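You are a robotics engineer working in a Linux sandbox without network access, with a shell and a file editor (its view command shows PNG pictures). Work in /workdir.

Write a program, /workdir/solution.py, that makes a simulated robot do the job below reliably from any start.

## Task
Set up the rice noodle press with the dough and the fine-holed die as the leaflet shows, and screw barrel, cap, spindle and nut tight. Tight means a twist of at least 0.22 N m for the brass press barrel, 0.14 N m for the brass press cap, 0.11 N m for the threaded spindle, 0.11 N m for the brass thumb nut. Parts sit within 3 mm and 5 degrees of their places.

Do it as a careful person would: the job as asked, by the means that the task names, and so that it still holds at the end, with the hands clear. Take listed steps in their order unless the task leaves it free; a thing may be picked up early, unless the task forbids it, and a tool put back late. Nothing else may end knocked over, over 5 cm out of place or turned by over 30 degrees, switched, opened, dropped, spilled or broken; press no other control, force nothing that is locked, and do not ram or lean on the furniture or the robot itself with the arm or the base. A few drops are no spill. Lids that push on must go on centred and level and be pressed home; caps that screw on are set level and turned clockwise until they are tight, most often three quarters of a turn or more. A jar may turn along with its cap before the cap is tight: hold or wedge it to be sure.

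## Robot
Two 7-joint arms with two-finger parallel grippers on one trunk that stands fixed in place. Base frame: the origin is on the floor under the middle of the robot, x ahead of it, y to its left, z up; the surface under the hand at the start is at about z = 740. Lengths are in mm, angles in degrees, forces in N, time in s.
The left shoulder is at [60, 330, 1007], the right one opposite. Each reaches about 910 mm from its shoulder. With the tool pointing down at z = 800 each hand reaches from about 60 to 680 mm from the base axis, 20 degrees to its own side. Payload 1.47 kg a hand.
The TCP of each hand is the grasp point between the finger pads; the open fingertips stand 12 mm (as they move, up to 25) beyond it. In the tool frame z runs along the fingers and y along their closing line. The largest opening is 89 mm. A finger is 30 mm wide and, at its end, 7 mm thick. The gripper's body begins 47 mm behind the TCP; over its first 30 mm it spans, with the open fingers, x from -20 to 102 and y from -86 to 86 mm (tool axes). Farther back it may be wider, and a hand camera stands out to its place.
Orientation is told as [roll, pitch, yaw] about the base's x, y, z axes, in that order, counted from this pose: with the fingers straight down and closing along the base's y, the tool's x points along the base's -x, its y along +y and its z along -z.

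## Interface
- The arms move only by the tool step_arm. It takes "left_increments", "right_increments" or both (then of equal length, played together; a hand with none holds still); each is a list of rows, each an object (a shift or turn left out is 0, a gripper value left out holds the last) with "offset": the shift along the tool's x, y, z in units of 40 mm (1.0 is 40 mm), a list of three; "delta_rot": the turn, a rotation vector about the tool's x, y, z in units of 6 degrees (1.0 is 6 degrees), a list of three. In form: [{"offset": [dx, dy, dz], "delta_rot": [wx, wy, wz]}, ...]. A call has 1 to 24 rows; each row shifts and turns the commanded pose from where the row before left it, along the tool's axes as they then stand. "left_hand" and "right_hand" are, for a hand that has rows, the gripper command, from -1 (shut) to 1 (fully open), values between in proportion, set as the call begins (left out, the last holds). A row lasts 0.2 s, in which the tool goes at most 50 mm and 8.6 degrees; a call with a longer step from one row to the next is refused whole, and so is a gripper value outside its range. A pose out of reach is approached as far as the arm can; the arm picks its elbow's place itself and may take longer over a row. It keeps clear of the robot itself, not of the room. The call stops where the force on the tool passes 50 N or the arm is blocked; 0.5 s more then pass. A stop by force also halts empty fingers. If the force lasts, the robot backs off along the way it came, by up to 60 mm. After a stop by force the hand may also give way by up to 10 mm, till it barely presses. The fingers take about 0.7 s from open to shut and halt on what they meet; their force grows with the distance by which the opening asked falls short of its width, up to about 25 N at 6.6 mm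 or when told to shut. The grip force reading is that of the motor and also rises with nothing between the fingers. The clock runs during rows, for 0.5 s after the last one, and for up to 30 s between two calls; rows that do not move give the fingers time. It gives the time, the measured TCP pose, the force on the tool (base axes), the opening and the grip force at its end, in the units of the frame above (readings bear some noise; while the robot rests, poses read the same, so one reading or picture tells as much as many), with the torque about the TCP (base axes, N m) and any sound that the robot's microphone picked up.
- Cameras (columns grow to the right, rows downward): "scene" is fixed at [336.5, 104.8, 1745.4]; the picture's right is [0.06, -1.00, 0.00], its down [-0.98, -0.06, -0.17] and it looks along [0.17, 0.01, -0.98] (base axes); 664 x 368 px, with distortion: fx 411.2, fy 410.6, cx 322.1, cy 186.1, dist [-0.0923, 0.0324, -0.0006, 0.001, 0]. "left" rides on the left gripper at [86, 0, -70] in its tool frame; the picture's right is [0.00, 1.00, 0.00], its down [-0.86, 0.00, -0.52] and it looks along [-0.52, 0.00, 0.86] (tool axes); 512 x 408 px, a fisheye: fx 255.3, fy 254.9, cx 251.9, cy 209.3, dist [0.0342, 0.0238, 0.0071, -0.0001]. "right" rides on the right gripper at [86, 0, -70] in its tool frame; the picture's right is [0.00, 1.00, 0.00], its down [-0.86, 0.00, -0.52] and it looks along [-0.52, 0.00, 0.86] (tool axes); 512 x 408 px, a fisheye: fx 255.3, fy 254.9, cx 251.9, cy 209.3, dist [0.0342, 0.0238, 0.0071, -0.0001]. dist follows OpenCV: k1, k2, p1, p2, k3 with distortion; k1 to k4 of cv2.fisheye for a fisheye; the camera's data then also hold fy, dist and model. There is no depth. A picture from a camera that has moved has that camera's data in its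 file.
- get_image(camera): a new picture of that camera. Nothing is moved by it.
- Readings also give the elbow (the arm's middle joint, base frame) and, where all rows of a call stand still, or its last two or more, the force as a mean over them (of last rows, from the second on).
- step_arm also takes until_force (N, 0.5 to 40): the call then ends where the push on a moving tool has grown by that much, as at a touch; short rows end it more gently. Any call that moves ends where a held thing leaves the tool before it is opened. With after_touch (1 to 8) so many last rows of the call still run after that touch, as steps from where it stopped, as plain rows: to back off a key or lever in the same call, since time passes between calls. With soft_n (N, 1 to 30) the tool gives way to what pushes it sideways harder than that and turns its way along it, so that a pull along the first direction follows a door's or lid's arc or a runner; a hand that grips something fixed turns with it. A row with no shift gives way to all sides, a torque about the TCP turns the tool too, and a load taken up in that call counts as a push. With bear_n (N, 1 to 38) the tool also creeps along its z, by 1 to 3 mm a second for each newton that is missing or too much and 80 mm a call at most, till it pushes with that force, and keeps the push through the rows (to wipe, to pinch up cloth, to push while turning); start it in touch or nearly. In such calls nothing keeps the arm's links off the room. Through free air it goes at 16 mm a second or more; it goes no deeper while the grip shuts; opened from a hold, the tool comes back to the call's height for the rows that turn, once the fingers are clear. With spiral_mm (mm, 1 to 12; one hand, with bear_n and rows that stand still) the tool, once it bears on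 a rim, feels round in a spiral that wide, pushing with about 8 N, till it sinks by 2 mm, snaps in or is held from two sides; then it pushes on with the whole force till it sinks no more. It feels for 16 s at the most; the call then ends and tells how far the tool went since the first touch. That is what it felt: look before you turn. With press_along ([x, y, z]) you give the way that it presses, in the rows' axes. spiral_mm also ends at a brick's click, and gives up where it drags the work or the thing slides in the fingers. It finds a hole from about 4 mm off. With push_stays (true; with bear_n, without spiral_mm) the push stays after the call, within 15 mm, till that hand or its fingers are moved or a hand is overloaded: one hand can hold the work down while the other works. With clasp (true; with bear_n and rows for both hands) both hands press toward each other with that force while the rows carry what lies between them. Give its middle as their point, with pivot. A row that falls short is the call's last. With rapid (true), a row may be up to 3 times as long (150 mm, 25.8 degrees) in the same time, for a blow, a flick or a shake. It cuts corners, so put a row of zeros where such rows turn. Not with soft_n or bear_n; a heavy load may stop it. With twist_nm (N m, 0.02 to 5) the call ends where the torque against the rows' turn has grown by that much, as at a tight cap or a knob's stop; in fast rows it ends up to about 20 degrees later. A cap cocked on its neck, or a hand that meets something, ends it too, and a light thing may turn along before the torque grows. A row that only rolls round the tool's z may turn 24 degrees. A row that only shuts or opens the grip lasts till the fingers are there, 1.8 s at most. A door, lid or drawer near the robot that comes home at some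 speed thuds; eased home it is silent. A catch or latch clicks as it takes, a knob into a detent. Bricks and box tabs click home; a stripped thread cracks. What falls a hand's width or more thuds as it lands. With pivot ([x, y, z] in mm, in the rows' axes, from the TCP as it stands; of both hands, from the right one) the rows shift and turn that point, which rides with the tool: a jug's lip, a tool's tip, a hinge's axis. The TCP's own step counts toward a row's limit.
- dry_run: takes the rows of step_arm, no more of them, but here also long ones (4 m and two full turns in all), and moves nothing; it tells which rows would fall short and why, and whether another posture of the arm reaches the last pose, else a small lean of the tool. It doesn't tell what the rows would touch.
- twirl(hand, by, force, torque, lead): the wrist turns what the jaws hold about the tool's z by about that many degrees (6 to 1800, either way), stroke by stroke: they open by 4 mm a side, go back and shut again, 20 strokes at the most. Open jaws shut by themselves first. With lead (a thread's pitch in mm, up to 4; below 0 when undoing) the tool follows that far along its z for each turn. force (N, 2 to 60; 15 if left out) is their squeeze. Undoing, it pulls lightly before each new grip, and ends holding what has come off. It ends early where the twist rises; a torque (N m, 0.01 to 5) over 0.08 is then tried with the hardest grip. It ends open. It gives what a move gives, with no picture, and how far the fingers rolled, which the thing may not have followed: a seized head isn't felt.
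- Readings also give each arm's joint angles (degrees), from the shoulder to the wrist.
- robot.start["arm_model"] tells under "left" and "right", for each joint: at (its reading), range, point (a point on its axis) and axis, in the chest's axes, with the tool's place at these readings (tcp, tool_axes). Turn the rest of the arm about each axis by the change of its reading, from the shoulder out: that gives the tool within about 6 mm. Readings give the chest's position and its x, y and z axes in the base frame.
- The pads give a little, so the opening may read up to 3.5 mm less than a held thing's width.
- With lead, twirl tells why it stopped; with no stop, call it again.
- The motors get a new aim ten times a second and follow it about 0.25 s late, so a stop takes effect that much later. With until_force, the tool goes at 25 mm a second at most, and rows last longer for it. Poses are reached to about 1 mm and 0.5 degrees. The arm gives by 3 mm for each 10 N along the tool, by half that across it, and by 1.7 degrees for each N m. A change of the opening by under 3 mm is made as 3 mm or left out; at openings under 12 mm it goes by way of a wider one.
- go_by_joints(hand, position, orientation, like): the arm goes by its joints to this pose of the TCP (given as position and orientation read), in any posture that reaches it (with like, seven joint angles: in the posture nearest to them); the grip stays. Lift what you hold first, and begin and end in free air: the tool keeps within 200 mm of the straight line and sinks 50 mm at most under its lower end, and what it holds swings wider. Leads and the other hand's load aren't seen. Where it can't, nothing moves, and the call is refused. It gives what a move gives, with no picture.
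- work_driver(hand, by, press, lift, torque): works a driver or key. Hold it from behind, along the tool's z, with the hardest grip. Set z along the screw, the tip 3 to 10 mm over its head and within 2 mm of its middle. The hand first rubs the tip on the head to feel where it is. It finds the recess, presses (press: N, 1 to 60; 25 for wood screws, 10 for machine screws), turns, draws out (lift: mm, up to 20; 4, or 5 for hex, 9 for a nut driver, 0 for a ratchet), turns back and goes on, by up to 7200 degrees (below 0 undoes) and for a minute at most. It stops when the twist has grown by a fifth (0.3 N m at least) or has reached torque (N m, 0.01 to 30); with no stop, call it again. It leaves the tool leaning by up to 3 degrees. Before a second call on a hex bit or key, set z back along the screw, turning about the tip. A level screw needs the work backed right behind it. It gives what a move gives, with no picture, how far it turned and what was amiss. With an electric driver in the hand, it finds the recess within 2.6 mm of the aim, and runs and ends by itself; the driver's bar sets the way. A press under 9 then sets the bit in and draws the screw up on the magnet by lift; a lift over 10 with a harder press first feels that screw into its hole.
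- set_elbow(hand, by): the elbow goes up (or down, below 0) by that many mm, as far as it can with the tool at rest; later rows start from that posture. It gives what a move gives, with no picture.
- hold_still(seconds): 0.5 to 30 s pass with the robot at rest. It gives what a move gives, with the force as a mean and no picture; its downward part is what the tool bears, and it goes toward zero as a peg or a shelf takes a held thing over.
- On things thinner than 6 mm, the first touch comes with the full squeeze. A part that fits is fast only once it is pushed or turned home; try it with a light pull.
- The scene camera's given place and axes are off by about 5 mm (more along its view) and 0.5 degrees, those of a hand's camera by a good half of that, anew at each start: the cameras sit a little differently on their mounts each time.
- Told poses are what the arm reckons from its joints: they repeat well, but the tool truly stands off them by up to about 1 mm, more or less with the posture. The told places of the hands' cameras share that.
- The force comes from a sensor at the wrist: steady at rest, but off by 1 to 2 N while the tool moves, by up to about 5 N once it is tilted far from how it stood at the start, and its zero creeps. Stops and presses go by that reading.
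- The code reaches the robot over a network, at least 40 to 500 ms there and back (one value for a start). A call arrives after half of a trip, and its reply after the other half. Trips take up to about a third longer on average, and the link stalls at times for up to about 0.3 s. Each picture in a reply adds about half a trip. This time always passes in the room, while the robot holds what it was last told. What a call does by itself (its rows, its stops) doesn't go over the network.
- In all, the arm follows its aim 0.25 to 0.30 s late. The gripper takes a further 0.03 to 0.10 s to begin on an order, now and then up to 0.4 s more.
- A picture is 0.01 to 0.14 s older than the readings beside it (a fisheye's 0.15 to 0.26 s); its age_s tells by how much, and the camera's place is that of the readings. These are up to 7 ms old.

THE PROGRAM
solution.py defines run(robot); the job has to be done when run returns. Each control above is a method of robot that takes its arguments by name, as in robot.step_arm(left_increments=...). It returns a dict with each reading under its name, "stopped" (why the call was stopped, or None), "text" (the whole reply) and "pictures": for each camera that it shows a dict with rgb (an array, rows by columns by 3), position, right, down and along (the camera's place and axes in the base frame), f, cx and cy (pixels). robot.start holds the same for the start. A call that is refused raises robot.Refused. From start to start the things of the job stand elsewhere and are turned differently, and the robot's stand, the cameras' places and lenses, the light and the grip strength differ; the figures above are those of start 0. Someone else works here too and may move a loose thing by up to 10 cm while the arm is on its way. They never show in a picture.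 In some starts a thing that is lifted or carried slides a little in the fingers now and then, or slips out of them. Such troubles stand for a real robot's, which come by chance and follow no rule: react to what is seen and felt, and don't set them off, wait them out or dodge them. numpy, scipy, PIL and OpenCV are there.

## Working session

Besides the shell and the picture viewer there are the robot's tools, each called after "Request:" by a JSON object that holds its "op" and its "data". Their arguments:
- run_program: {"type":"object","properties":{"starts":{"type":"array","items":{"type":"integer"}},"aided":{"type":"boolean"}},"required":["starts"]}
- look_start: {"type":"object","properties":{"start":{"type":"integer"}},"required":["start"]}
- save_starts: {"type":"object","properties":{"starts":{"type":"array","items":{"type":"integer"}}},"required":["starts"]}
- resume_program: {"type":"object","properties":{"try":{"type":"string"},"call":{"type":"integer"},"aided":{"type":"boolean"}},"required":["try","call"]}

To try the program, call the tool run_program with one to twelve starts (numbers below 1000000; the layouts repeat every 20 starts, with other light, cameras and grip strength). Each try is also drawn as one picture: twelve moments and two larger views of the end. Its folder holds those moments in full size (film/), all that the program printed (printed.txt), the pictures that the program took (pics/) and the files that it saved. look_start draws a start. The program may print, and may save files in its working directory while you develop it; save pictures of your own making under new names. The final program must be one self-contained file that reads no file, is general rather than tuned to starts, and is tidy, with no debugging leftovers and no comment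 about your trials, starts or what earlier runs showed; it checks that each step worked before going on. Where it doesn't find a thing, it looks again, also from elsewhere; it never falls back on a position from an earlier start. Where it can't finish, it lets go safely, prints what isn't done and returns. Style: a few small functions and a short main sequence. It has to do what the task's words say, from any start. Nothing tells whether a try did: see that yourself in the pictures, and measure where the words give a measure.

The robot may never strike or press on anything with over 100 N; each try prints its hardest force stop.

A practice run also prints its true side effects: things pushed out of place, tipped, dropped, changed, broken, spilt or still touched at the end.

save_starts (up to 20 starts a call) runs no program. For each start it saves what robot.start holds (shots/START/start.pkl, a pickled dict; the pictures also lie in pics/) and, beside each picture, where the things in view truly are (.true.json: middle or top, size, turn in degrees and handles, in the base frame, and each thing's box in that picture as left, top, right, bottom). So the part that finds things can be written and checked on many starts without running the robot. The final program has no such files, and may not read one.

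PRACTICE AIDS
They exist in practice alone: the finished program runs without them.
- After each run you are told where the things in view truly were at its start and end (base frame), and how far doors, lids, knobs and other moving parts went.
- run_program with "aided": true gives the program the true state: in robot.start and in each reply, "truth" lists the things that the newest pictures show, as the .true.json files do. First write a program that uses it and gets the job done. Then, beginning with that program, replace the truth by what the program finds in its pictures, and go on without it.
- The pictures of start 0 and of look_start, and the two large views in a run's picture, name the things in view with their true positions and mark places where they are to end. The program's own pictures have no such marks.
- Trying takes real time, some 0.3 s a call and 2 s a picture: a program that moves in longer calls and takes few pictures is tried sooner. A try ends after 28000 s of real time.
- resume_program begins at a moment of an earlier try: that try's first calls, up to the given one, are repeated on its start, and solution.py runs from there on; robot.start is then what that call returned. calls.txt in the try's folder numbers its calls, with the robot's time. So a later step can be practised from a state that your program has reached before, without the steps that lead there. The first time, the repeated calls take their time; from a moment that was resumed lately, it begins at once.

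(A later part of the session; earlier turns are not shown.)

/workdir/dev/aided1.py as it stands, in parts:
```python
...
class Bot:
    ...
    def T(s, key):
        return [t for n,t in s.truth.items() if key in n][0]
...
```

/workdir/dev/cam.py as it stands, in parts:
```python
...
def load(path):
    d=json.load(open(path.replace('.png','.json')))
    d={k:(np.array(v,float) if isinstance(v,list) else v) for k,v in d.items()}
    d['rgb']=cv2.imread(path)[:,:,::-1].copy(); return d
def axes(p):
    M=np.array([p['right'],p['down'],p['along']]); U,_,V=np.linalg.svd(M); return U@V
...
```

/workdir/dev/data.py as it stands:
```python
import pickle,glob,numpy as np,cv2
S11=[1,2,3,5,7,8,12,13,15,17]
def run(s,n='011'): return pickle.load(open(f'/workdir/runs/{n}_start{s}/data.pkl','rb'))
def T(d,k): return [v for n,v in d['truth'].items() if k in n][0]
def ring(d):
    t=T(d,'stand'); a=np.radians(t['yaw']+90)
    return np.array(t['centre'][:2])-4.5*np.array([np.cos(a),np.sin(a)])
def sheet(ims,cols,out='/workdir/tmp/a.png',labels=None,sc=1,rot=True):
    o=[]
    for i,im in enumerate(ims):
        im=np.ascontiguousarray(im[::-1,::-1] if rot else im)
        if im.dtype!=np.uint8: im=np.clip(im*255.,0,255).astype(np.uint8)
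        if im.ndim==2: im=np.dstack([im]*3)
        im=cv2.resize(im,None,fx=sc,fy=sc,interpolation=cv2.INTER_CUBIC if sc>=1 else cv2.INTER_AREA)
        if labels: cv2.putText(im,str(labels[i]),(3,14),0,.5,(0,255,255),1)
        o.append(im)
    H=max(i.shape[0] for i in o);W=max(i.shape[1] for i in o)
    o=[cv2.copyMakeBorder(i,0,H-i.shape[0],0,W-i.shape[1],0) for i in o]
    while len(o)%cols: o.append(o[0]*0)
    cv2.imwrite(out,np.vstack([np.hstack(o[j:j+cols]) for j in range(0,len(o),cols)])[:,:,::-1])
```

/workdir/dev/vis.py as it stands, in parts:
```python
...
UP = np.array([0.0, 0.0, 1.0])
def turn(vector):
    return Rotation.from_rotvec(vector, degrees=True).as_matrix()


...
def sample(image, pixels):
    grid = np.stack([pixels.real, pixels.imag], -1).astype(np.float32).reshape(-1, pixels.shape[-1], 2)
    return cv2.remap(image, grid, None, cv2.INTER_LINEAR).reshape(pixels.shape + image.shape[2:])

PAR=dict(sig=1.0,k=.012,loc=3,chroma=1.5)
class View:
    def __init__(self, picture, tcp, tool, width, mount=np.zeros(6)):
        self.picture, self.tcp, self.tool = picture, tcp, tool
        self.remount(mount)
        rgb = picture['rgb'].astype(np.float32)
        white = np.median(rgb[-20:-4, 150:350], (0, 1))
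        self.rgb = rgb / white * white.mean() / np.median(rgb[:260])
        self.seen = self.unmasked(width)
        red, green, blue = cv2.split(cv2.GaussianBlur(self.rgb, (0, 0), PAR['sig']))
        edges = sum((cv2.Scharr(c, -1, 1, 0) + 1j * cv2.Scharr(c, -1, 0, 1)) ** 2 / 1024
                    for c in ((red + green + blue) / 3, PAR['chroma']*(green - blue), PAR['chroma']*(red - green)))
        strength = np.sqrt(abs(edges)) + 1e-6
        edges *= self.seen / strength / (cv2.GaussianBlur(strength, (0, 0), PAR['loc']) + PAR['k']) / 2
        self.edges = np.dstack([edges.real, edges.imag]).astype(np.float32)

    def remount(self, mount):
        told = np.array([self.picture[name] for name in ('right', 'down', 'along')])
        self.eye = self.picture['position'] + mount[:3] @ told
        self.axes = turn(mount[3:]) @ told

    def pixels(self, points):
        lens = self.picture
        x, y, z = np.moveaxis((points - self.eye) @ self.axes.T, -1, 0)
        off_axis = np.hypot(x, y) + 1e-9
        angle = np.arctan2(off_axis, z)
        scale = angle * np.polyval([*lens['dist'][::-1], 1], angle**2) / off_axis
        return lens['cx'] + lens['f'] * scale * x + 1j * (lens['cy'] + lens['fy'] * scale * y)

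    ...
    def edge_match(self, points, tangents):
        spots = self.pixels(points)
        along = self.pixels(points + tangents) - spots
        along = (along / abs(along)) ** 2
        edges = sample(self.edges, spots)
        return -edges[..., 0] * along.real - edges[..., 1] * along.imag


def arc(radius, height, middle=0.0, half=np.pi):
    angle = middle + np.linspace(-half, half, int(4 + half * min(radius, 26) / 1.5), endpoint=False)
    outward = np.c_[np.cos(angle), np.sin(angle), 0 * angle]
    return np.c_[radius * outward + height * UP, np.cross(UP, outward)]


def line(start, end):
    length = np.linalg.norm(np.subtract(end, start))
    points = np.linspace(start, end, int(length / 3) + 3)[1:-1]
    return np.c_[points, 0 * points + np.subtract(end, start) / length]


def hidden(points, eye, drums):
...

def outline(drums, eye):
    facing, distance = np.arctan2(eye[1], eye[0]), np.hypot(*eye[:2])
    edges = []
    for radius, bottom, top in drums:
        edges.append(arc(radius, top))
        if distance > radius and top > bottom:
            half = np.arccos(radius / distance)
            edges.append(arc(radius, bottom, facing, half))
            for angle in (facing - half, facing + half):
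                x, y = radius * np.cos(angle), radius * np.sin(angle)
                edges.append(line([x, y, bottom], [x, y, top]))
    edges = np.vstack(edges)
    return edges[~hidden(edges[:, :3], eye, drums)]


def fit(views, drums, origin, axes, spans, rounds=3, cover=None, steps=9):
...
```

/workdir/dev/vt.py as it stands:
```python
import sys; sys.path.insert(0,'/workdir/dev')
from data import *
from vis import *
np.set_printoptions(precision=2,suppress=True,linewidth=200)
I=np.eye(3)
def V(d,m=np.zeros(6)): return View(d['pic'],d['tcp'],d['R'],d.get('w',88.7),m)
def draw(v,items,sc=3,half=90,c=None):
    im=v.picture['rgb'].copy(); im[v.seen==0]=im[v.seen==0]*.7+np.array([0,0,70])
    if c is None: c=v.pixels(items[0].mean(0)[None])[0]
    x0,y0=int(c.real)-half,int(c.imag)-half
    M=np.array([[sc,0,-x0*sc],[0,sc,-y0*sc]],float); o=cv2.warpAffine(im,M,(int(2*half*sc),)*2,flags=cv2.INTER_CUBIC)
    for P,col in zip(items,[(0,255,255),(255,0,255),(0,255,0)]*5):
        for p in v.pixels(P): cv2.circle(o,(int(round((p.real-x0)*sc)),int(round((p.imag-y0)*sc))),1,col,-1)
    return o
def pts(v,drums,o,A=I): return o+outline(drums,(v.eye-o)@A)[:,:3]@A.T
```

View /workdir/tmp/a.png

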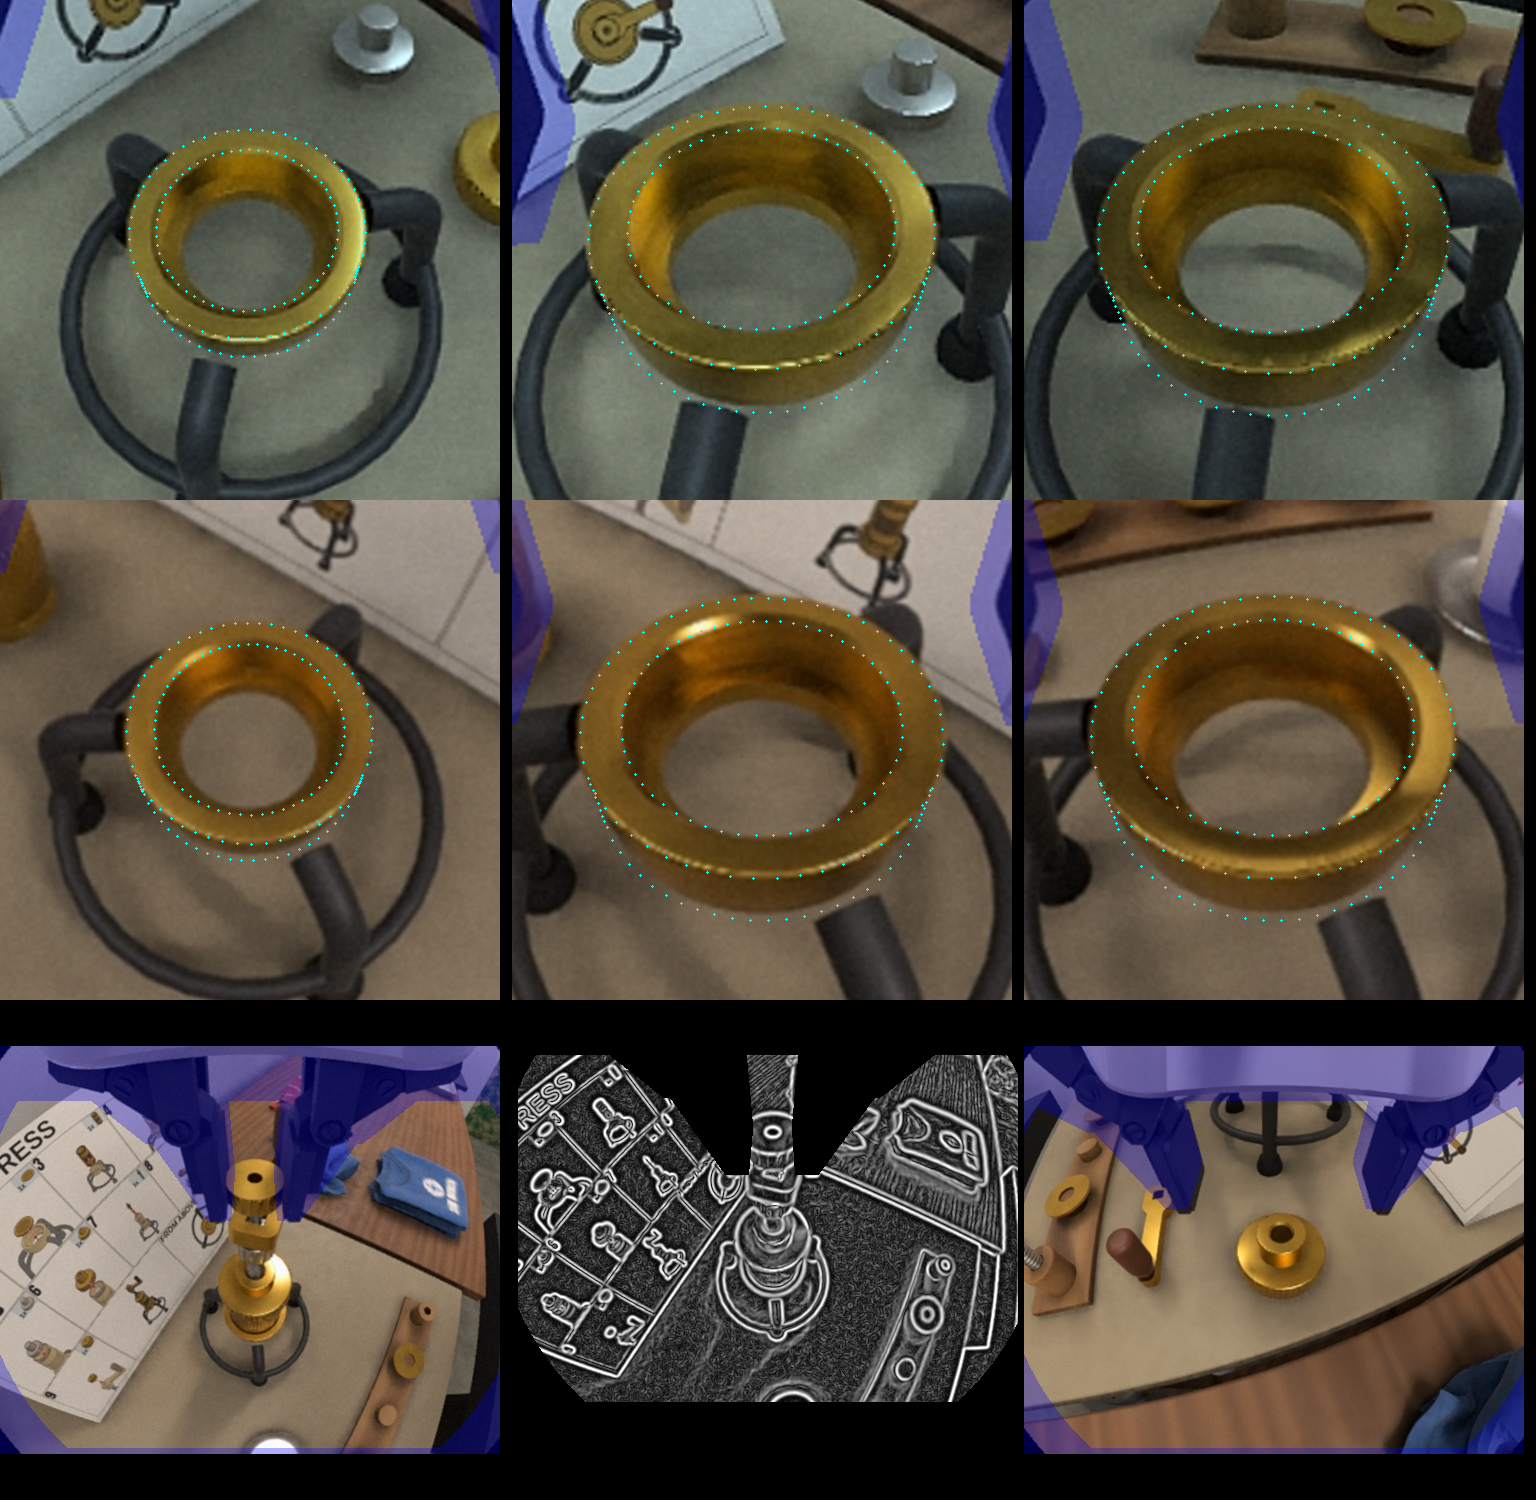

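```bash
cd /workdir && cat > dev/ba.py <<'E'
"""offline bundle adjustment with edge correspondences"""
from vt import *
def torus(R,z,rho,eye,n=60):
    a=np.arange(n)*2*np.pi/n; o=np.c_[np.cos(a),np.sin(a),0*a]; c=R*o+z*UP; t=np.cross(UP,o)
    s=np.cross(t,eye-c); s/=np.linalg.norm(s,axis=1)[:,None]
    return np.r_[np.c_[c+rho*s,t],np.c_[c-rho*s,t]]
def circ(r,z,mid=0,half=np.pi,n=50):
    a=mid+np.linspace(-half,half,n,endpoint=False)+half/n; o=np.c_[np.cos(a),np.sin(a),0*a]
    return np.c_[r*o+z*UP,np.cross(UP,o)]
def corr(v,E,rng):
    p=v.pixels(E[:,:3]); t=v.pixels(E[:,:3]+E[:,3:])-p; t/=abs(t); n=1j*t
    s=np.arange(-rng,rng+.01,.1); e=sample(v.edges,p[:,None]+s*n[:,None]); r=e[...,0]*(n*n).real[:,None]+e[...,1]*(n*n).imag[:,None]
    r=cv2.GaussianBlur(r,(21,1),4)
    i=r.argmax(1); w=r.max(1)*(i>0)*(i<len(s)-1); w=np.where(w>.35,w,0)*(sample(cv2.erode(v.seen,np.ones((5,5))),p)>.99)
    return p+s[i]*n,n,w
E
cat > tmp/t2.py <<'E'
import sys; sys.path.insert(0,'/workdir/dev')
from ba import *
import pickle
runs=[]
for s in S11:
    ds=[d for d in run(s) if d['tag']=='cal']; h=ds[0]['hand']
    runs.append((s,ds+[d for d in run(s) if d['tag']=='survey' and d['hand']==h]))
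names='Rfar Rin zb Rh zh rho rledge zledge fs'.split()
g=np.array([35,27,-15,71,6,4,21,-15,0.])
def model(v,c,g):
    o=np.r_[c,834]; e=v.eye-o; f=np.arctan2(e[1],e[0])
    E=np.r_[circ(g[0],-.4,f+np.pi,1.8,40),circ(g[1],-.4,f,.8,14),circ(g[0],g[2],f,1.0,20),circ(g[6],g[2],f+np.pi,1.4,20),torus(g[3],g[4]-94,g[5],e)]
    ok=np.ones(len(E),bool); ok[94:]=~hidden(E[94:,:3],e,[(38,-17,0)])
    E[:,:3]+=o; return E,ok
X=[];VS=[]
for s,ds in runs:
    vs=[V(d) for d in ds]; c=ring(ds[0])
    q=[v.axes@(fit([v],[(35,-15,0),(27,0,0)],np.r_[c,834],I,[6,6,5,0,0,0],3)[0]-v.eye) for v in vs[:6]]
    def res(x):
        r=[x[:3]/30,x[3:6]/2]
        for v,qq in zip(vs,q): v.remount(x[:6]); r.append((v.axes@(np.r_[x[6:],834]-v.eye)-qq))
        return np.concatenate(r)
    X.append(least_squares(res,np.r_[np.zeros(6),c]).x); VS.append(vs)
x=np.r_[g,np.ravel(X)]; G=len(g)
for rng in (3,3,2,1.5):
    C=[]
    for i,vs in enumerate(VS):
        xx=x[G+8*i:G+8*i+8]
        for v in vs:
            v.remount(xx[:6]); E,ok=model(v,xx[6:],x[:G]); p,n,w=corr(v,E,rng); C.append((i,v,p,n,w*ok))
    def res(x):
        r=[]
        for i,v,p,n,w in C:
            xx=x[G+8*i:G+8*i+8]; v.remount(xx[:6]); E,_=model(v,xx[6:],x[:G]); r.append(w*((v.pixels(E[:,:3])-p)*n.conj()).real)
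        return np.concatenate(r)
    N=len(C[0][2]); sp=np.zeros((N*len(C),len(x))); sp[:,:G]=1
    for j,c in enumerate(C): sp[j*N:(j+1)*N,G+8*c[0]:G+8*c[0]+8]=1
    so=least_squares(res,x,loss='soft_l1',f_scale=.3,jac_sparsity=sp,max_nfev=15,x_scale='jac'); x=so.x
    print(dict(zip(names,x[:G].round(2).tolist())),np.median(abs(so.fun[so.fun!=0])))
for i,(s,ds) in enumerate(runs):
    xx=x[G+8*i:G+8*i+8]; print(s,ds[0]['hand'],xx[:6],xx[6:]-ring(ds[0]),[round(float(np.median(abs(r[r!=0]))),2) for r in so.fun.reshape(len(runs),-1,N)[i]])
pickle.dump({(s,ds[0]['hand']):x[G+8*i:G+8*i+8] for i,(s,ds) in enumerate(runs)},open('tmp/mounts.pkl','wb'))
E
time python3 tmp/t2.py
```

```text
{'Rfar': 34.48, 'Rin': 27.2, 'zb': -14.82, 'Rh': 69.87, 'zh': 8.49, 'rho': 3.84, 'rledge': 19.87, 'zledge': -15.0, 'fs': 0.0} 0.40056813573841943
{'Rfar': 34.41, 'Rin': 27.35, 'zb': -14.95, 'Rh': 69.38, 'zh': 10.86, 'rho': 3.81, 'rledge': 19.41, 'zledge': -15.0, 'fs': 0.0} 0.421642668832518
{'Rfar': 34.4, 'Rin': 27.57, 'zb': -15.48, 'Rh': 69.25, 'zh': 11.55, 'rho': 3.79, 'rledge': 19.31, 'zledge': -15.0, 'fs': 0.0} 0.29911930598551617
{'Rfar': 34.44, 'Rin': 27.6, 'zb': -15.46, 'Rh': 69.17, 'zh': 11.94, 'rho': 3.76, 'rledge': 19.1, 'zledge': -15.0, 'fs': 0.0} 0.23791661272097492
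1 left [ 0.44 -0.68 -3.67  0.1   0.16  0.12] [0.7  0.03] [0.3, 0.32, 0.21, 0.21, 0.23, 0.27, 0.18, 0.2]
2 left [ 0.54  2.66  8.44  0.34 -0.02 -0.01] [-0.17  0.5 ] [0.26, 0.2, 0.15, 0.26, 0.21, 0.27, 0.33, 0.15]
3 left [ 0.72  0.41 -1.54  0.21 -0.11 -0.26] [ 0.2  -0.78] [0.26, 0.15, 0.22, 0.23, 0.27, 0.25, 0.23, 0.22]
5 right [ 1.74 -1.62 -4.83  0.16 -0.31 -0.06] [0.31 0.87] [0.33, 0.2, 0.16, 0.22, 0.28, 0.35, 0.21, 0.25]
7 left [-0.27 -0.33 -4.39  0.06 -0.38  0.01] [-1.05  1.01] [0.28, 0.15, 0.22, 0.21, 0.24, 0.25, 0.23, 0.23]
8 left [-0.38 -1.42 -6.37  0.21 -0.28 -0.13] [ 0.93 -0.74] [0.29, 0.25, 0.19, 0.19, 0.22, 0.34, 0.22, 0.18]
12 left [-2.45  0.15 -1.93 -0.26 -0.54 -0.  ] [ 0.61 -1.48] [0.25, 0.19, 0.17, 0.3, 0.18, 0.24, 0.2, 0.16]
13 right [-2.89 -0.02  3.39 -0.07  0.16 -0.01] [ 0.85 -0.3 ] [0.34, 0.2, 0.31, 0.21, 0.25, 0.31, 0.32, 0.26]
15 right [ 2.   -0.97  2.05  0.14  0.06  0.1 ] [1.45 0.37] [0.35, 0.2, 0.28, 0.16, 0.32, 0.35, 0.28, 0.17]
17 right [ 0.6   2.56 -6.79  0.39  0.07 -0.02] [1.73 0.17] [0.28, 0.24, 0.24, 0.31, 0.23, 0.34, 0.21, 0.18]
real	0m21.117s
user	0m21.104s
sys	0m1.834s
```

```bash
cd /workdir && cat > tmp/t3.py <<'E'
import sys; sys.path.insert(0,'/workdir/dev')
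from ba import *
import pickle
M=pickle.load(open('tmp/mounts.pkl','rb'))
runs=[]
for s in S11:
    ds=[d for d in run(s) if d['tag']=='cal']; h=ds[0]['hand']
    runs.append((s,ds+[d for d in run(s) if d['tag']=='survey' and d['hand']==h]))
names='Rfar Rin zb Rh zh rho rledge zledge'.split()
g=np.array([34.45,27.6,-15.5,69.2,12,3.76,19.1,-15.5])
def model(v,c,g):
    o=np.r_[c,834]; e=v.eye-o; f=np.arctan2(e[1],e[0])
    E=np.r_[circ(g[0],-.4,f+np.pi,1.8,40),circ(g[1],-.4,f,.8,14),circ(g[0],g[2],f,1.0,20),circ(g[6],g[7],f+np.pi,1.4,20),torus(g[3],g[4]-94,g[5],e)]
    ok=np.ones(len(E),bool); ok[94:]=~hidden(E[94:,:3],e,[(38,-17,0)])
    E[:,:3]+=o; return E,ok
VS=[[V(d) for d in ds] for s,ds in runs]
for K in (8,9,11):
  def setv(v,xx):
    v.remount(xx[:6]); v.picture=dict(v.picture,f=255.3,fy=254.9,cx=251.9,cy=209.3)
    if K>8: v.picture['f']+=xx[8]; v.picture['fy']+=xx[8]
    if K>9: v.picture['cx']+=xx[9]; v.picture['cy']+=xx[10]
  x=np.r_[g,np.ravel([np.r_[M[s,ds[0]['hand']],np.zeros(K-8)] for s,ds in runs])]; G=len(g)
  for rng in (2,2,1.5):
    C=[]
    for i,vs in enumerate(VS):
        xx=x[G+K*i:G+K*i+K]
        for v in vs:
            setv(v,xx); E,ok=model(v,xx[6:8],x[:G]); p,n,w=corr(v,E,rng); C.append((i,v,p,n,w*ok))
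    def res(x):
        r=[]
        for i,v,p,n,w in C:
            xx=x[G+K*i:G+K*i+K]; setv(v,xx); E,_=model(v,xx[6:8],x[:G]); r.append(w*((v.pixels(E[:,:3])-p)*n.conj()).real)
        return np.concatenate(r)
    N=len(C[0][2]); sp=np.zeros((N*len(C),len(x))); sp[:,:G]=1
    for j,c in enumerate(C): sp[j*N:(j+1)*N,G+K*c[0]:G+K*c[0]+K]=1
    so=least_squares(res,x,loss='soft_l1',f_scale=.3,jac_sparsity=sp,max_nfev=20,x_scale='jac',tr_options=dict(atol=1e-10,btol=1e-10,maxiter=3000)); x=so.x
  print(K,dict(zip(names,x[:G].round(2).tolist())),np.median(abs(so.fun[so.fun!=0])),so.cost)
  for i,(s,ds) in enumerate(runs):
    xx=x[G+K*i:G+K*i+K]; print(s,ds[0]['hand'],xx[:6],xx[6:8]-ring(ds[0]),xx[8:],ds[0]['pic']['f'])
E
time python3 tmp/t3.py
```

```text
8 {'Rfar': 34.47, 'Rin': 27.62, 'zb': -15.36, 'Rh': 69.2, 'zh': 12.99, 'rho': 3.73, 'rledge': 21.07, 'zledge': -20.84} 0.21349050656576396 295.42757528198143
1 left [ 0.39 -0.72 -3.73  0.12  0.14  0.12] [0.71 0.05] [] 255.3
2 left [ 0.52  2.7   8.4   0.33 -0.02 -0.04] [-0.17  0.5 ] [] 255.3
3 left [ 0.52  0.52 -1.59  0.19 -0.18 -0.27] [ 0.2  -0.74] [] 255.3
5 right [ 2.03 -1.6  -4.97  0.15 -0.21 -0.07] [0.3  0.83] [] 255.3
7 left [-0.39 -0.41 -4.44  0.09 -0.42 -0.04] [-1.05  0.99] [] 255.3
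8 left [-0.47 -1.46 -6.49  0.21 -0.32 -0.13] [ 0.94 -0.71] [] 255.3
12 left [-2.55  0.06 -1.98 -0.22 -0.57 -0.01] [ 0.62 -1.46] [] 255.3
13 right [-2.84  0.1   3.36 -0.1   0.18  0.02] [ 0.89 -0.3 ] [] 255.3
15 right [ 2.28 -1.    1.96  0.15  0.15  0.11] [1.45 0.4 ] [] 255.3
17 right [ 0.89  2.68 -7.01  0.35  0.16 -0.01] [1.69 0.13] [] 255.3
9 {'Rfar': 34.47, 'Rin': 27.64, 'zb': -15.43, 'Rh': 69.16, 'zh': 12.96, 'rho': 3.73, 'rledge': 21.07, 'zledge': -20.84} 0.21090311211015839 293.10212829274593
1 left [ 0.26 -0.75 -3.37  0.13  0.1   0.11] [0.71 0.04] [-0.5] 255.3
2 left [ 0.66  2.72  8.05  0.32  0.03 -0.05] [-0.18  0.51] [0.57] 255.3
3 left [ 0.74  0.51 -2.13  0.18 -0.1  -0.28] [ 0.2  -0.74] [0.79] 255.3
5 right [ 1.95 -1.62 -5.27  0.15 -0.23 -0.06] [0.3  0.83] [0.45] 255.3
7 left [-0.19 -0.43 -4.9   0.1  -0.35 -0.05] [-1.06  1.  ] [0.7] 255.3
8 left [-0.72 -1.52 -5.68  0.24 -0.41 -0.14] [ 0.94 -0.71] [-1.09] 255.3
12 left [-2.65  0.   -1.66 -0.2  -0.61 -0.02] [ 0.62 -1.46] [-0.43] 255.3
13 right [-2.98  0.09  2.68 -0.11  0.13  0.01] [ 0.89 -0.32] [0.96] 255.3
15 right [ 2.01 -1.    1.09  0.14  0.05  0.11] [1.45 0.39] [1.31] 255.3
17 right [ 0.4   2.75 -8.5   0.31 -0.   -0.01] [1.67 0.1 ] [2.13] 255.3
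11 {'Rfar': 34.49, 'Rin': 27.65, 'zb': -15.4, 'Rh': 69.11, 'zh': 13.02, 'rho': 3.72, 'rledge': 21.08, 'zledge': -20.85} 0.20959736949582178 290.8048348244354
1 left [ 0.19 -0.78 -3.98  0.02  0.99  0.17] [0.71 0.05] [ 0.47 -4.07 -0.59] 255.3
2 left [0.06 2.76 8.15 1.79 2.21 0.41] [-0.17  0.53] [  0.35 -10.8    6.63] 255.3
3 left [ 1.01  0.44 -3.41 -1.09  0.77 -0.45] [ 0.2  -0.74] [ 2.79 -3.54 -5.85] 255.3
5 right [ 1.86 -1.67 -5.33 -0.    0.16 -0.01] [0.3  0.84] [ 0.52 -1.87 -0.8 ] 255.3
7 left [-0.34 -0.43 -4.92  0.5   0.3   0.05] [-1.06  1.  ] [ 0.71 -3.11  1.82] 255.3
8 left [-0.37 -1.62 -7.13 -1.19  0.29 -0.37] [ 0.94 -0.71] [ 1.07 -2.61 -6.57] 255.3
12 left [-2.75 -0.03 -1.47  0.22 -0.49  0.06] [ 0.62 -1.46] [-0.74 -0.66  1.81] 255.3
13 right [-3.34 -0.15  1.37 -2.43  0.26  0.36] [ 0.88 -0.28] [  2.98  -1.12 -10.94] 255.3
15 right [ 2.21 -1.03  2.13  1.35  0.89 -0.05] [1.45 0.39] [-0.38 -3.41  5.31] 255.3
17 right [ 0.59  2.72 -8.04  1.5  -0.29 -0.19] [1.67 0.1 ] [1.39 1.57 5.28] 255.3
real	0m37.930s
user	0m42.518s
sys	0m1.037s
```

```bash
cd /workdir && cat > tmp/t4.py <<'E'
import sys; sys.path.insert(0,'/workdir/dev')
from ba import *
import pickle
M={(1,'left'):[0.39,-0.72,-3.73,0.12,0.14,0.12],(2,'left'):[0.52,2.7,8.4,0.33,-0.02,-0.04],(3,'left'):[0.52,0.52,-1.59,0.19,-0.18,-0.27],(5,'right'):[2.03,-1.6,-4.97,0.15,-0.21,-0.07],(7,'left'):[-0.39,-0.41,-4.44,0.09,-0.42,-0.04],(8,'left'):[-0.47,-1.46,-6.49,0.21,-0.32,-0.13],(12,'left'):[-2.55,0.06,-1.98,-0.22,-0.57,-0.01],(13,'right'):[-2.84,0.1,3.36,-0.1,0.18,0.02],(15,'right'):[2.28,-1.,1.96,0.15,0.15,0.11],(17,'right'):[0.89,2.68,-7.01,0.35,0.16,-0.01]}
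M={k:np.array(v) for k,v in M.items()}; pickle.dump(M,open('tmp/mounts6.pkl','wb'))
SH={'fine':(762,[(25.5,0,3)]),'barrel':(740,[(26,0,78),(25,78,90),(23,90,90)]),'dough':(744,[(20,3,52)]),'piston':(740,[(22,0,10),(10,10,30)]),
'cap':(740,[(30,0,17),(14,17,34),(7,34,34)]),'spindle':(748,[(6,20,62),(12,62,76),(3,86,97)]),'nut':(740,[(12.5,0,14),(3,14,14)])}
R={s:run(s) for s in S11}
ims=[]
for k,(z0,dr) in SH.items():
    obs=[]
    for (s,h),m in M.items():
        for d in R[s]:
            if d['hand']==h and d['tag'] in('hover '+k,'gripped '+k) and T(d,k)['tilt']<3:
                v=V(d,m); o,_,sc=fit([v],dr,np.r_[T(d,k)['centre'][:2],z0],I,[3,3,0,0,0,0]); obs.append([v,o,d,sc])
    dr=np.array(dr,float)
    def score(dr): 
        t=0
        for v,o,d,_ in obs:
            E=outline(dr,v.eye-o); t+=v.edge_match(o+E[:,:3],E[:,3:]).sum()/(sample(v.seen,v.pixels(o+E[:,:3])).sum()+10)
        return t/len(obs)
    for it in range(4):
        for i in range(len(dr)):
            for j in range(3):
                flat=dr[i,1]==dr[i,2]
                if flat and j==1: continue
                c=[]
                for e in np.linspace(-1,1,9)*(1 if j==0 else 3)/(1+it):
                    q=dr.copy(); q[i,j]+=e
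                    if flat: q[i,1]=q[i,2]
                    c.append((score(q),q))
                dr=max(c,key=lambda c:c[0])[1]
        for ob in obs: ob[1],_,ob[3]=fit([ob[0]],dr,ob[1],I,[1.5,1.5,0,0,0,0])
    print(k,dr.round(1).tolist(),round(score(dr),2))
    for tag in('hover','gripped'):
        e=np.array([d['R'].T@(o-T(d,k)['centre']) for v,o,d,_ in obs if d['tag'].startswith(tag)])[:,:2]; print('  ',tag,len(e),e.mean(0),e.std(0),np.round([ob[3] for ob in obs if ob[2]['tag'].startswith(tag)],2))
    print('   y in hand',np.array([(d['R'].T@(o-d['tcp']))[1] for v,o,d,_ in obs if d['tag'].startswith('gr')]),'x grip-hover',np.array([(b[2]['R'].T@(b[1]-a[1]))[0] for a,b in zip(obs,obs[1:]) if b[2]['tag'].startswith('gr')]))
    for v,o,d,_ in obs[-4:-2]: ims.append(draw(v,[pts(v,dr,o)],*((4,50) if d['tag'][0]=='h' else (2.5,80))))
sheet(ims,4)
E
time python3 tmp/t4.py
```

```text
fine [[25.6, 2.0, 3.0]] 0.69
   hover 10 [-0.02  0.23] [0.94 0.69] [0.79 0.73 0.76 0.76 0.76 0.75 0.76 0.79 0.73 0.73]
   gripped 10 [0.4  0.14] [0.66 0.8 ] [0.64 0.61 0.62 0.64 0.63 0.63 0.66 0.68 0.64 0.61]
   y in hand [ 0.87  0.71 -0.44  0.93 -0.32 -0.48 -1.31 -1.3   0.83  0.73] x grip-hover [0.01 0.1  0.33 0.66 0.16 0.47 1.37 0.53 1.25 0.2 ]
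barrel [[26.2, 2.8, 78.4], [23.2, 76.0, 90.0], [23.3, 90.0, 90.0]] 0.65
   hover 8 [0.39 0.26] [0.44 0.84] [0.68 0.71 0.65 0.7  0.67 0.66 0.71 0.73]
   gripped 7 [0.61 0.37] [0.45 0.79] [0.57 0.63 0.56 0.64 0.58 0.61 0.59]
   y in hand [ 0.81 -0.17  0.56  0.65 -0.47  0.96 -0.64] x grip-hover [ 0.03  0.51  0.41  0.31  0.33 -0.2  -0.01]
dough [[20.1, 4.0, 52.0]] 0.46
   hover 8 [0.39 0.27] [0.54 0.76] [0.6  0.57 0.59 0.57 0.55 0.56 0.52 0.6 ]
   gripped 8 [0.12 0.92] [0.57 2.19] [0.36 0.36 0.34 0.33 0.28 0.32 0.38 0.38]
   y in hand [ 3.1  -1.72 -1.19  2.84  1.79  2.76 -2.77  2.86] x grip-hover [-0.75 -0.24 -0.5  -0.33 -0.37 -0.09 -1.19 -0.45]
piston [[21.7, -0.7, 9.8], [9.6, 7.4, 29.6]] 0.51
   hover 3 [ 0.04 -0.79] [0.35 0.59] [0.57 0.6  0.56]
   gripped 3 [ 0.19 -1.08] [0.25 0.4 ] [0.45 0.41 0.45]
   y in hand [-0.92  0.28 -1.61] x grip-hover [ 0.16 -0.7   0.54]
cap [[29.3, 0.1, 15.5], [14.5, 13.2, 34.4], [5.9, 30.8, 30.8]] 0.58
   hover 5 [ 0.15 -0.65] [0.91 0.63] [0.59 0.58 0.59 0.59 0.58]
   gripped 5 [ 0.49 -0.03] [1.02 0.47] [0.58 0.5  0.63 0.55 0.61]
   y in hand [ 0.05  0.12  0.28 -0.64 -0.78] x grip-hover [0.24 0.01 0.67 2.75 0.1 ]
spindle [[5.6, 26.2, 58.4], [12.0, 61.8, 76.0], [2.8, 86.5, 97.4]] 0.37
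   hover 8 [ 0.19 -0.3 ] [0.66 0.97] [0.35 0.38 0.37 0.38 0.4  0.4  0.4  0.41]
   gripped 8 [0.47 0.1 ] [0.38 0.78] [0.34 0.38 0.33 0.41 0.33 0.38 0.37 0.36]
   y in hand [ 0.58  0.79 -0.48  1.14  0.47 -0.86 -0.42 -0.47] x grip-hover [ 0.33 -0.08  0.03  0.46 -0.07 -0.1   0.47  0.29]
nut [[12.6, 2.6, 14.0], [3.1, 14.0, 14.0]] 0.61
   hover 6 [-0.7  0.3] [0.64 0.54] [0.54 0.68 0.69 0.56 0.66 0.61]
   gripped 6 [-0.84  0.08] [0.55 1.13] [0.53 0.67 0.69 0.51 0.59 0.58]
   y in hand [ 0.32  0.68  0.41  1.41 -0.33 -1.07] x grip-hover [-0.58 -0.93 -0.17  0.5  -0.39 -0.41]
real	0m16.754s
user	0m15.965s
sys	0m0.678s
```

View /workdir/tmp/a.png

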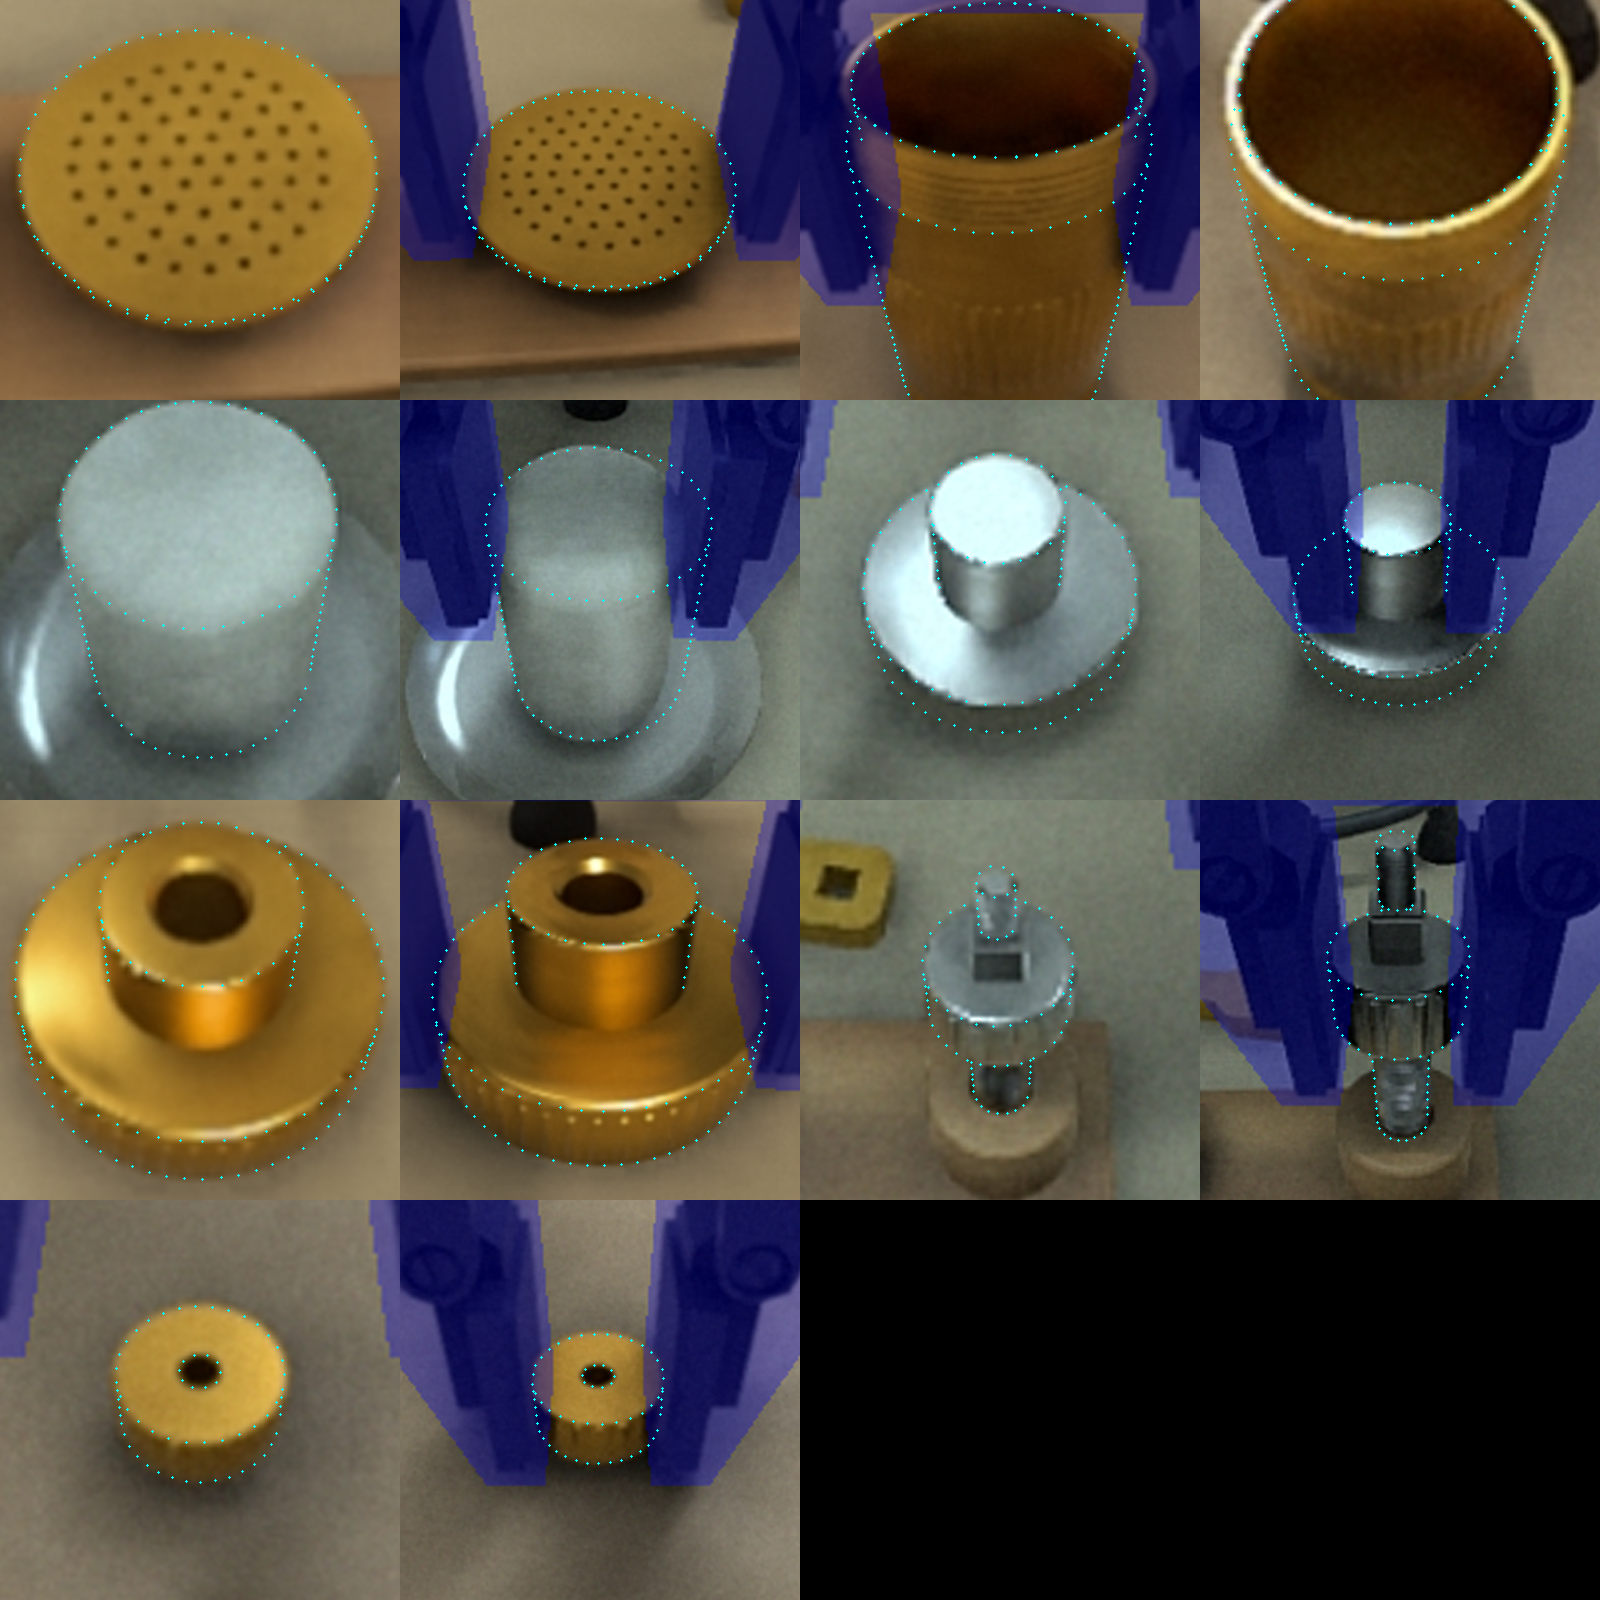

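```bash
cd /workdir && python3 - <<'E'
s=open('dev/vis.py').read()
s=s[:s.index('def outline')]
s=s.replace("edges *= self.seen / strength / (cv2.GaussianBlur(strength, (0, 0), PAR['loc']) + PAR['k']) / 2","edges /= 2 * strength * (cv2.GaussianBlur(strength, (0, 0), PAR['loc']) + PAR['k'])")
s+='''
from collections import namedtuple
Shape = namedtuple('Shape', 'drums holes plates hoop', defaults=((), (), None))

def outline(shape, eye):
    facing, distance = np.arctan2(eye[1], eye[0]), np.hypot(*eye[:2])
    edges = [arc(radius, height) for radius, height in shape.holes]
    for radius, bottom, top in shape.drums:
        edges.append(arc(radius, top))
        if distance > radius and top > bottom + 3:
            half = np.arccos(radius / distance)
            edges.append(arc(radius, bottom, facing, half))
            for angle in (facing - half, facing + half):
                x, y = radius * np.cos(angle), radius * np.sin(angle)
                edges.append(line([x, y, bottom], [x, y, top]))
    for corners, bottom, top in shape.plates:
        for (x, y), (x2, y2) in zip(corners, corners[1:] + corners[:1]):
            edges.append(line([x, y, top], [x2, y2, top]))
            if top > bottom and (eye[0] - x) * (y2 - y) > (eye[1] - y) * (x2 - x):
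                edges.append(line([x, y, bottom], [x2, y2, bottom]))
    if shape.hoop:
        radius, height, wire = shape.hoop
        middle = np.vstack([arc(radius, height, start) for start in (0, 0.05)])
        across = np.cross(middle[:, 3:], eye - middle[:, :3])
        across *= wire / np.linalg.norm(across, axis=1)[:, None]
        middle[:, :3] += across * np.repeat([[1], [-1]], len(middle) // 2, 0)
        edges.append(middle)
    edges = np.vstack(edges)
    return edges[~hidden(edges[:, :3], eye, shape.drums)]


def fit(views, shape, origin, axes, spans, rounds=3, cover=None, steps=9):
    spans = np.array(spans, float)
    for _ in range(rounds):
        moves = np.array(list(itertools.product(*(np.linspace(-s, s, steps) if s else [0] for s in spans))))
        origins, turned = origin + moves[:, :3] @ axes.T, axes @ turn(moves[:, 3:])
        total, count = np.zeros(len(moves)), 0
        for view in views:
            edges = outline(shape, (view.eye - origin) @ axes)
            points = origin + edges[:, :3] @ axes.T
            shown = sample(view.seen, view.pixels(points)) > .9
            if cover is not None:
                shown &= ~hidden(points - cover[0], view.eye - cover[0], cover[1])
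            if shown.any():
                points, tangents = (part @ turned.transpose(0, 2, 1) for part in np.hsplit(edges[shown], 2))
                total += view.edge_match(origins[:, None] + points, tangents).sum(1)
                count += shown.sum()
        best = np.argmax(total)
        origin, axes, spans = origins[best], turned[best], spans / 3
    return origin, axes, total[best] / (count + 10)
'''
s=s.replace("int(length / 3) + 3","int(length / 2) + 3")
open('dev/vis.py','w').write(s)
E
cat > tmp/t5.py <<'E'
import sys; sys.path.insert(0,'/workdir/dev')
from vt import *
import pickle
M=pickle.load(open('tmp/mounts6.pkl','rb'))
R={s:run(s) for s in S11}
def rect(v,o,A,hx,hy,res):
    U,W=np.meshgrid(np.arange(-hx,hx,res),np.arange(hy,-hy,-res)); return sample(v.picture['rgb'],v.pixels(o+U[...,None]*A[:,0]+W[...,None]*A[:,1]))
ims=[]
for (s,h),m in M.items():
    for d in R[s]:
        if d['hand']==h and d['tag']=='hover crank' and len(ims)<2:
            t=T(d,'crank'); A=turn([0,0,t['yaw']]); v=V(d,m); print(t)
            im=rect(v,np.r_[t['centre'][:2],750],A,60,20,.125)
            ov=im.copy()
            for x in range(-60,60,5): cv2.line(ov,((x+60)*8,0),((x+60)*8,400),(0,255,255) if x%20==0 else (0,160,0),1)
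            for y in range(-20,20,5): cv2.line(ov,(0,(y+20)*8),(1000,(y+20)*8),(0,255,255) if y==0 else (0,160,0),1)
            ims.append(cv2.addWeighted(im,.7,ov,.3,0))
sq=lambda a:[(a,-a),(a,a),(-a,a),(-a,-a)]
row=[]
for (s,h),m in M.items():
    ds=[d for d in R[s] if d['hand']==h and d['tag']=='square']
    if not ds: continue
    vs=[V(d,m) for d in ds]; t=T(ds[0],'spindle')
    SP=Shape([(12,62,76),(2.8,87,97)])
    o,_,sc=fit(vs,SP,np.r_[t['centre'][:2],908],I,[3,3,3,0,0,0])
    best=[]
    for a in (4.25,4.5,4.75,5):
      for top in (84,85,86,87):
        SQ=Shape([(2.8,top,97)],(),[(sq(a),76,top)])
        _,A,sc2=fit(vs,SQ,o,I,[0,0,0,0,0,45],4); best.append((round(sc2,3),a,top,round((np.degrees(np.arctan2(A[1,0],A[0,0]))-t['yaw']+45)%90-45,1)))
    print(s,o-np.r_[t['centre'][:2],908],round(sc,2),np.array(sorted(best)[-3:]).tolist())
    if len(row)<6:
        _,a,top,_=max(best); SQ=Shape([(2.8,top,97)],(),[(sq(a),76,top)]); _,A,_=fit(vs,SQ,o,I,[0,0,0,0,0,45],4)
        row+=[draw(v,[pts(v,SQ,o,A)],4,40)[::-1,::-1] for v in vs]
ims+=[np.hstack(row[:3]),np.hstack(row[3:])]
sheet(ims,1,rot=False)
E
time python3 tmp/t5.py
```

```text
{'name': 'press crank', 'centre': [447.0, -124.0, 765.0], 'size': [93.0, 24.0, 50.0], 'yaw': 89.0, 'tilt': 0, 'foot_top_z': [740.0, 790.0]}
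{'name': 'press crank', 'centre': [442.0, -81.0, 765.0], 'size': [93.0, 24.0, 50.0], 'yaw': -102.0, 'tilt': 0, 'foot_top_z': [740.0, 790.0]}
1 [ 0.08 -0.25 -0.25] 0.35 [[0.289, 4.25, 85.0, -3.7], [0.29, 4.5, 86.0, -3.7], [0.323, 4.25, 86.0, -3.7]]
2 [-0.58  0.17 -0.58] 0.42 [[0.32, 4.25, 87.0, -1.8], [0.326, 4.5, 86.0, -0.2], [0.34, 4.25, 86.0, -0.6]]
3 [-0.25 -0.5  -0.25] 0.4 [[0.284, 4.5, 86.0, -0.2], [0.293, 4.25, 87.0, 3.9], [0.295, 4.25, 86.0, -0.2]]
5 [ 0.08  0.08 -0.67] 0.38 [[0.258, 4.5, 87.0, 3.9], [0.259, 4.25, 86.0, 0.6], [0.272, 4.25, 87.0, 6.4]]
7 [-1.08  0.92  0.92] 0.41 [[0.319, 4.25, 87.0, 2.2], [0.332, 4.5, 86.0, -1.5], [0.35, 4.25, 86.0, -1.5]]
8 [ 0.83 -0.92 -0.58] 0.41 [[0.284, 4.75, 86.0, -2.7], [0.303, 4.5, 86.0, -2.2], [0.314, 4.25, 86.0, -1.8]]
13 [-0.08 -0.92 -0.67] 0.37 [[0.298, 4.5, 86.0, 8.0], [0.3, 4.25, 87.0, 9.2], [0.302, 4.25, 86.0, 9.2]]
15 [ 1.08  0.83 -0.67] 0.39 [[0.245, 4.25, 86.0, 1.0], [0.247, 4.5, 87.0, 2.7], [0.259, 4.25, 87.0, 1.0]]
real	0m3.533s
user	0m3.205s
sys	0m0.482s
```

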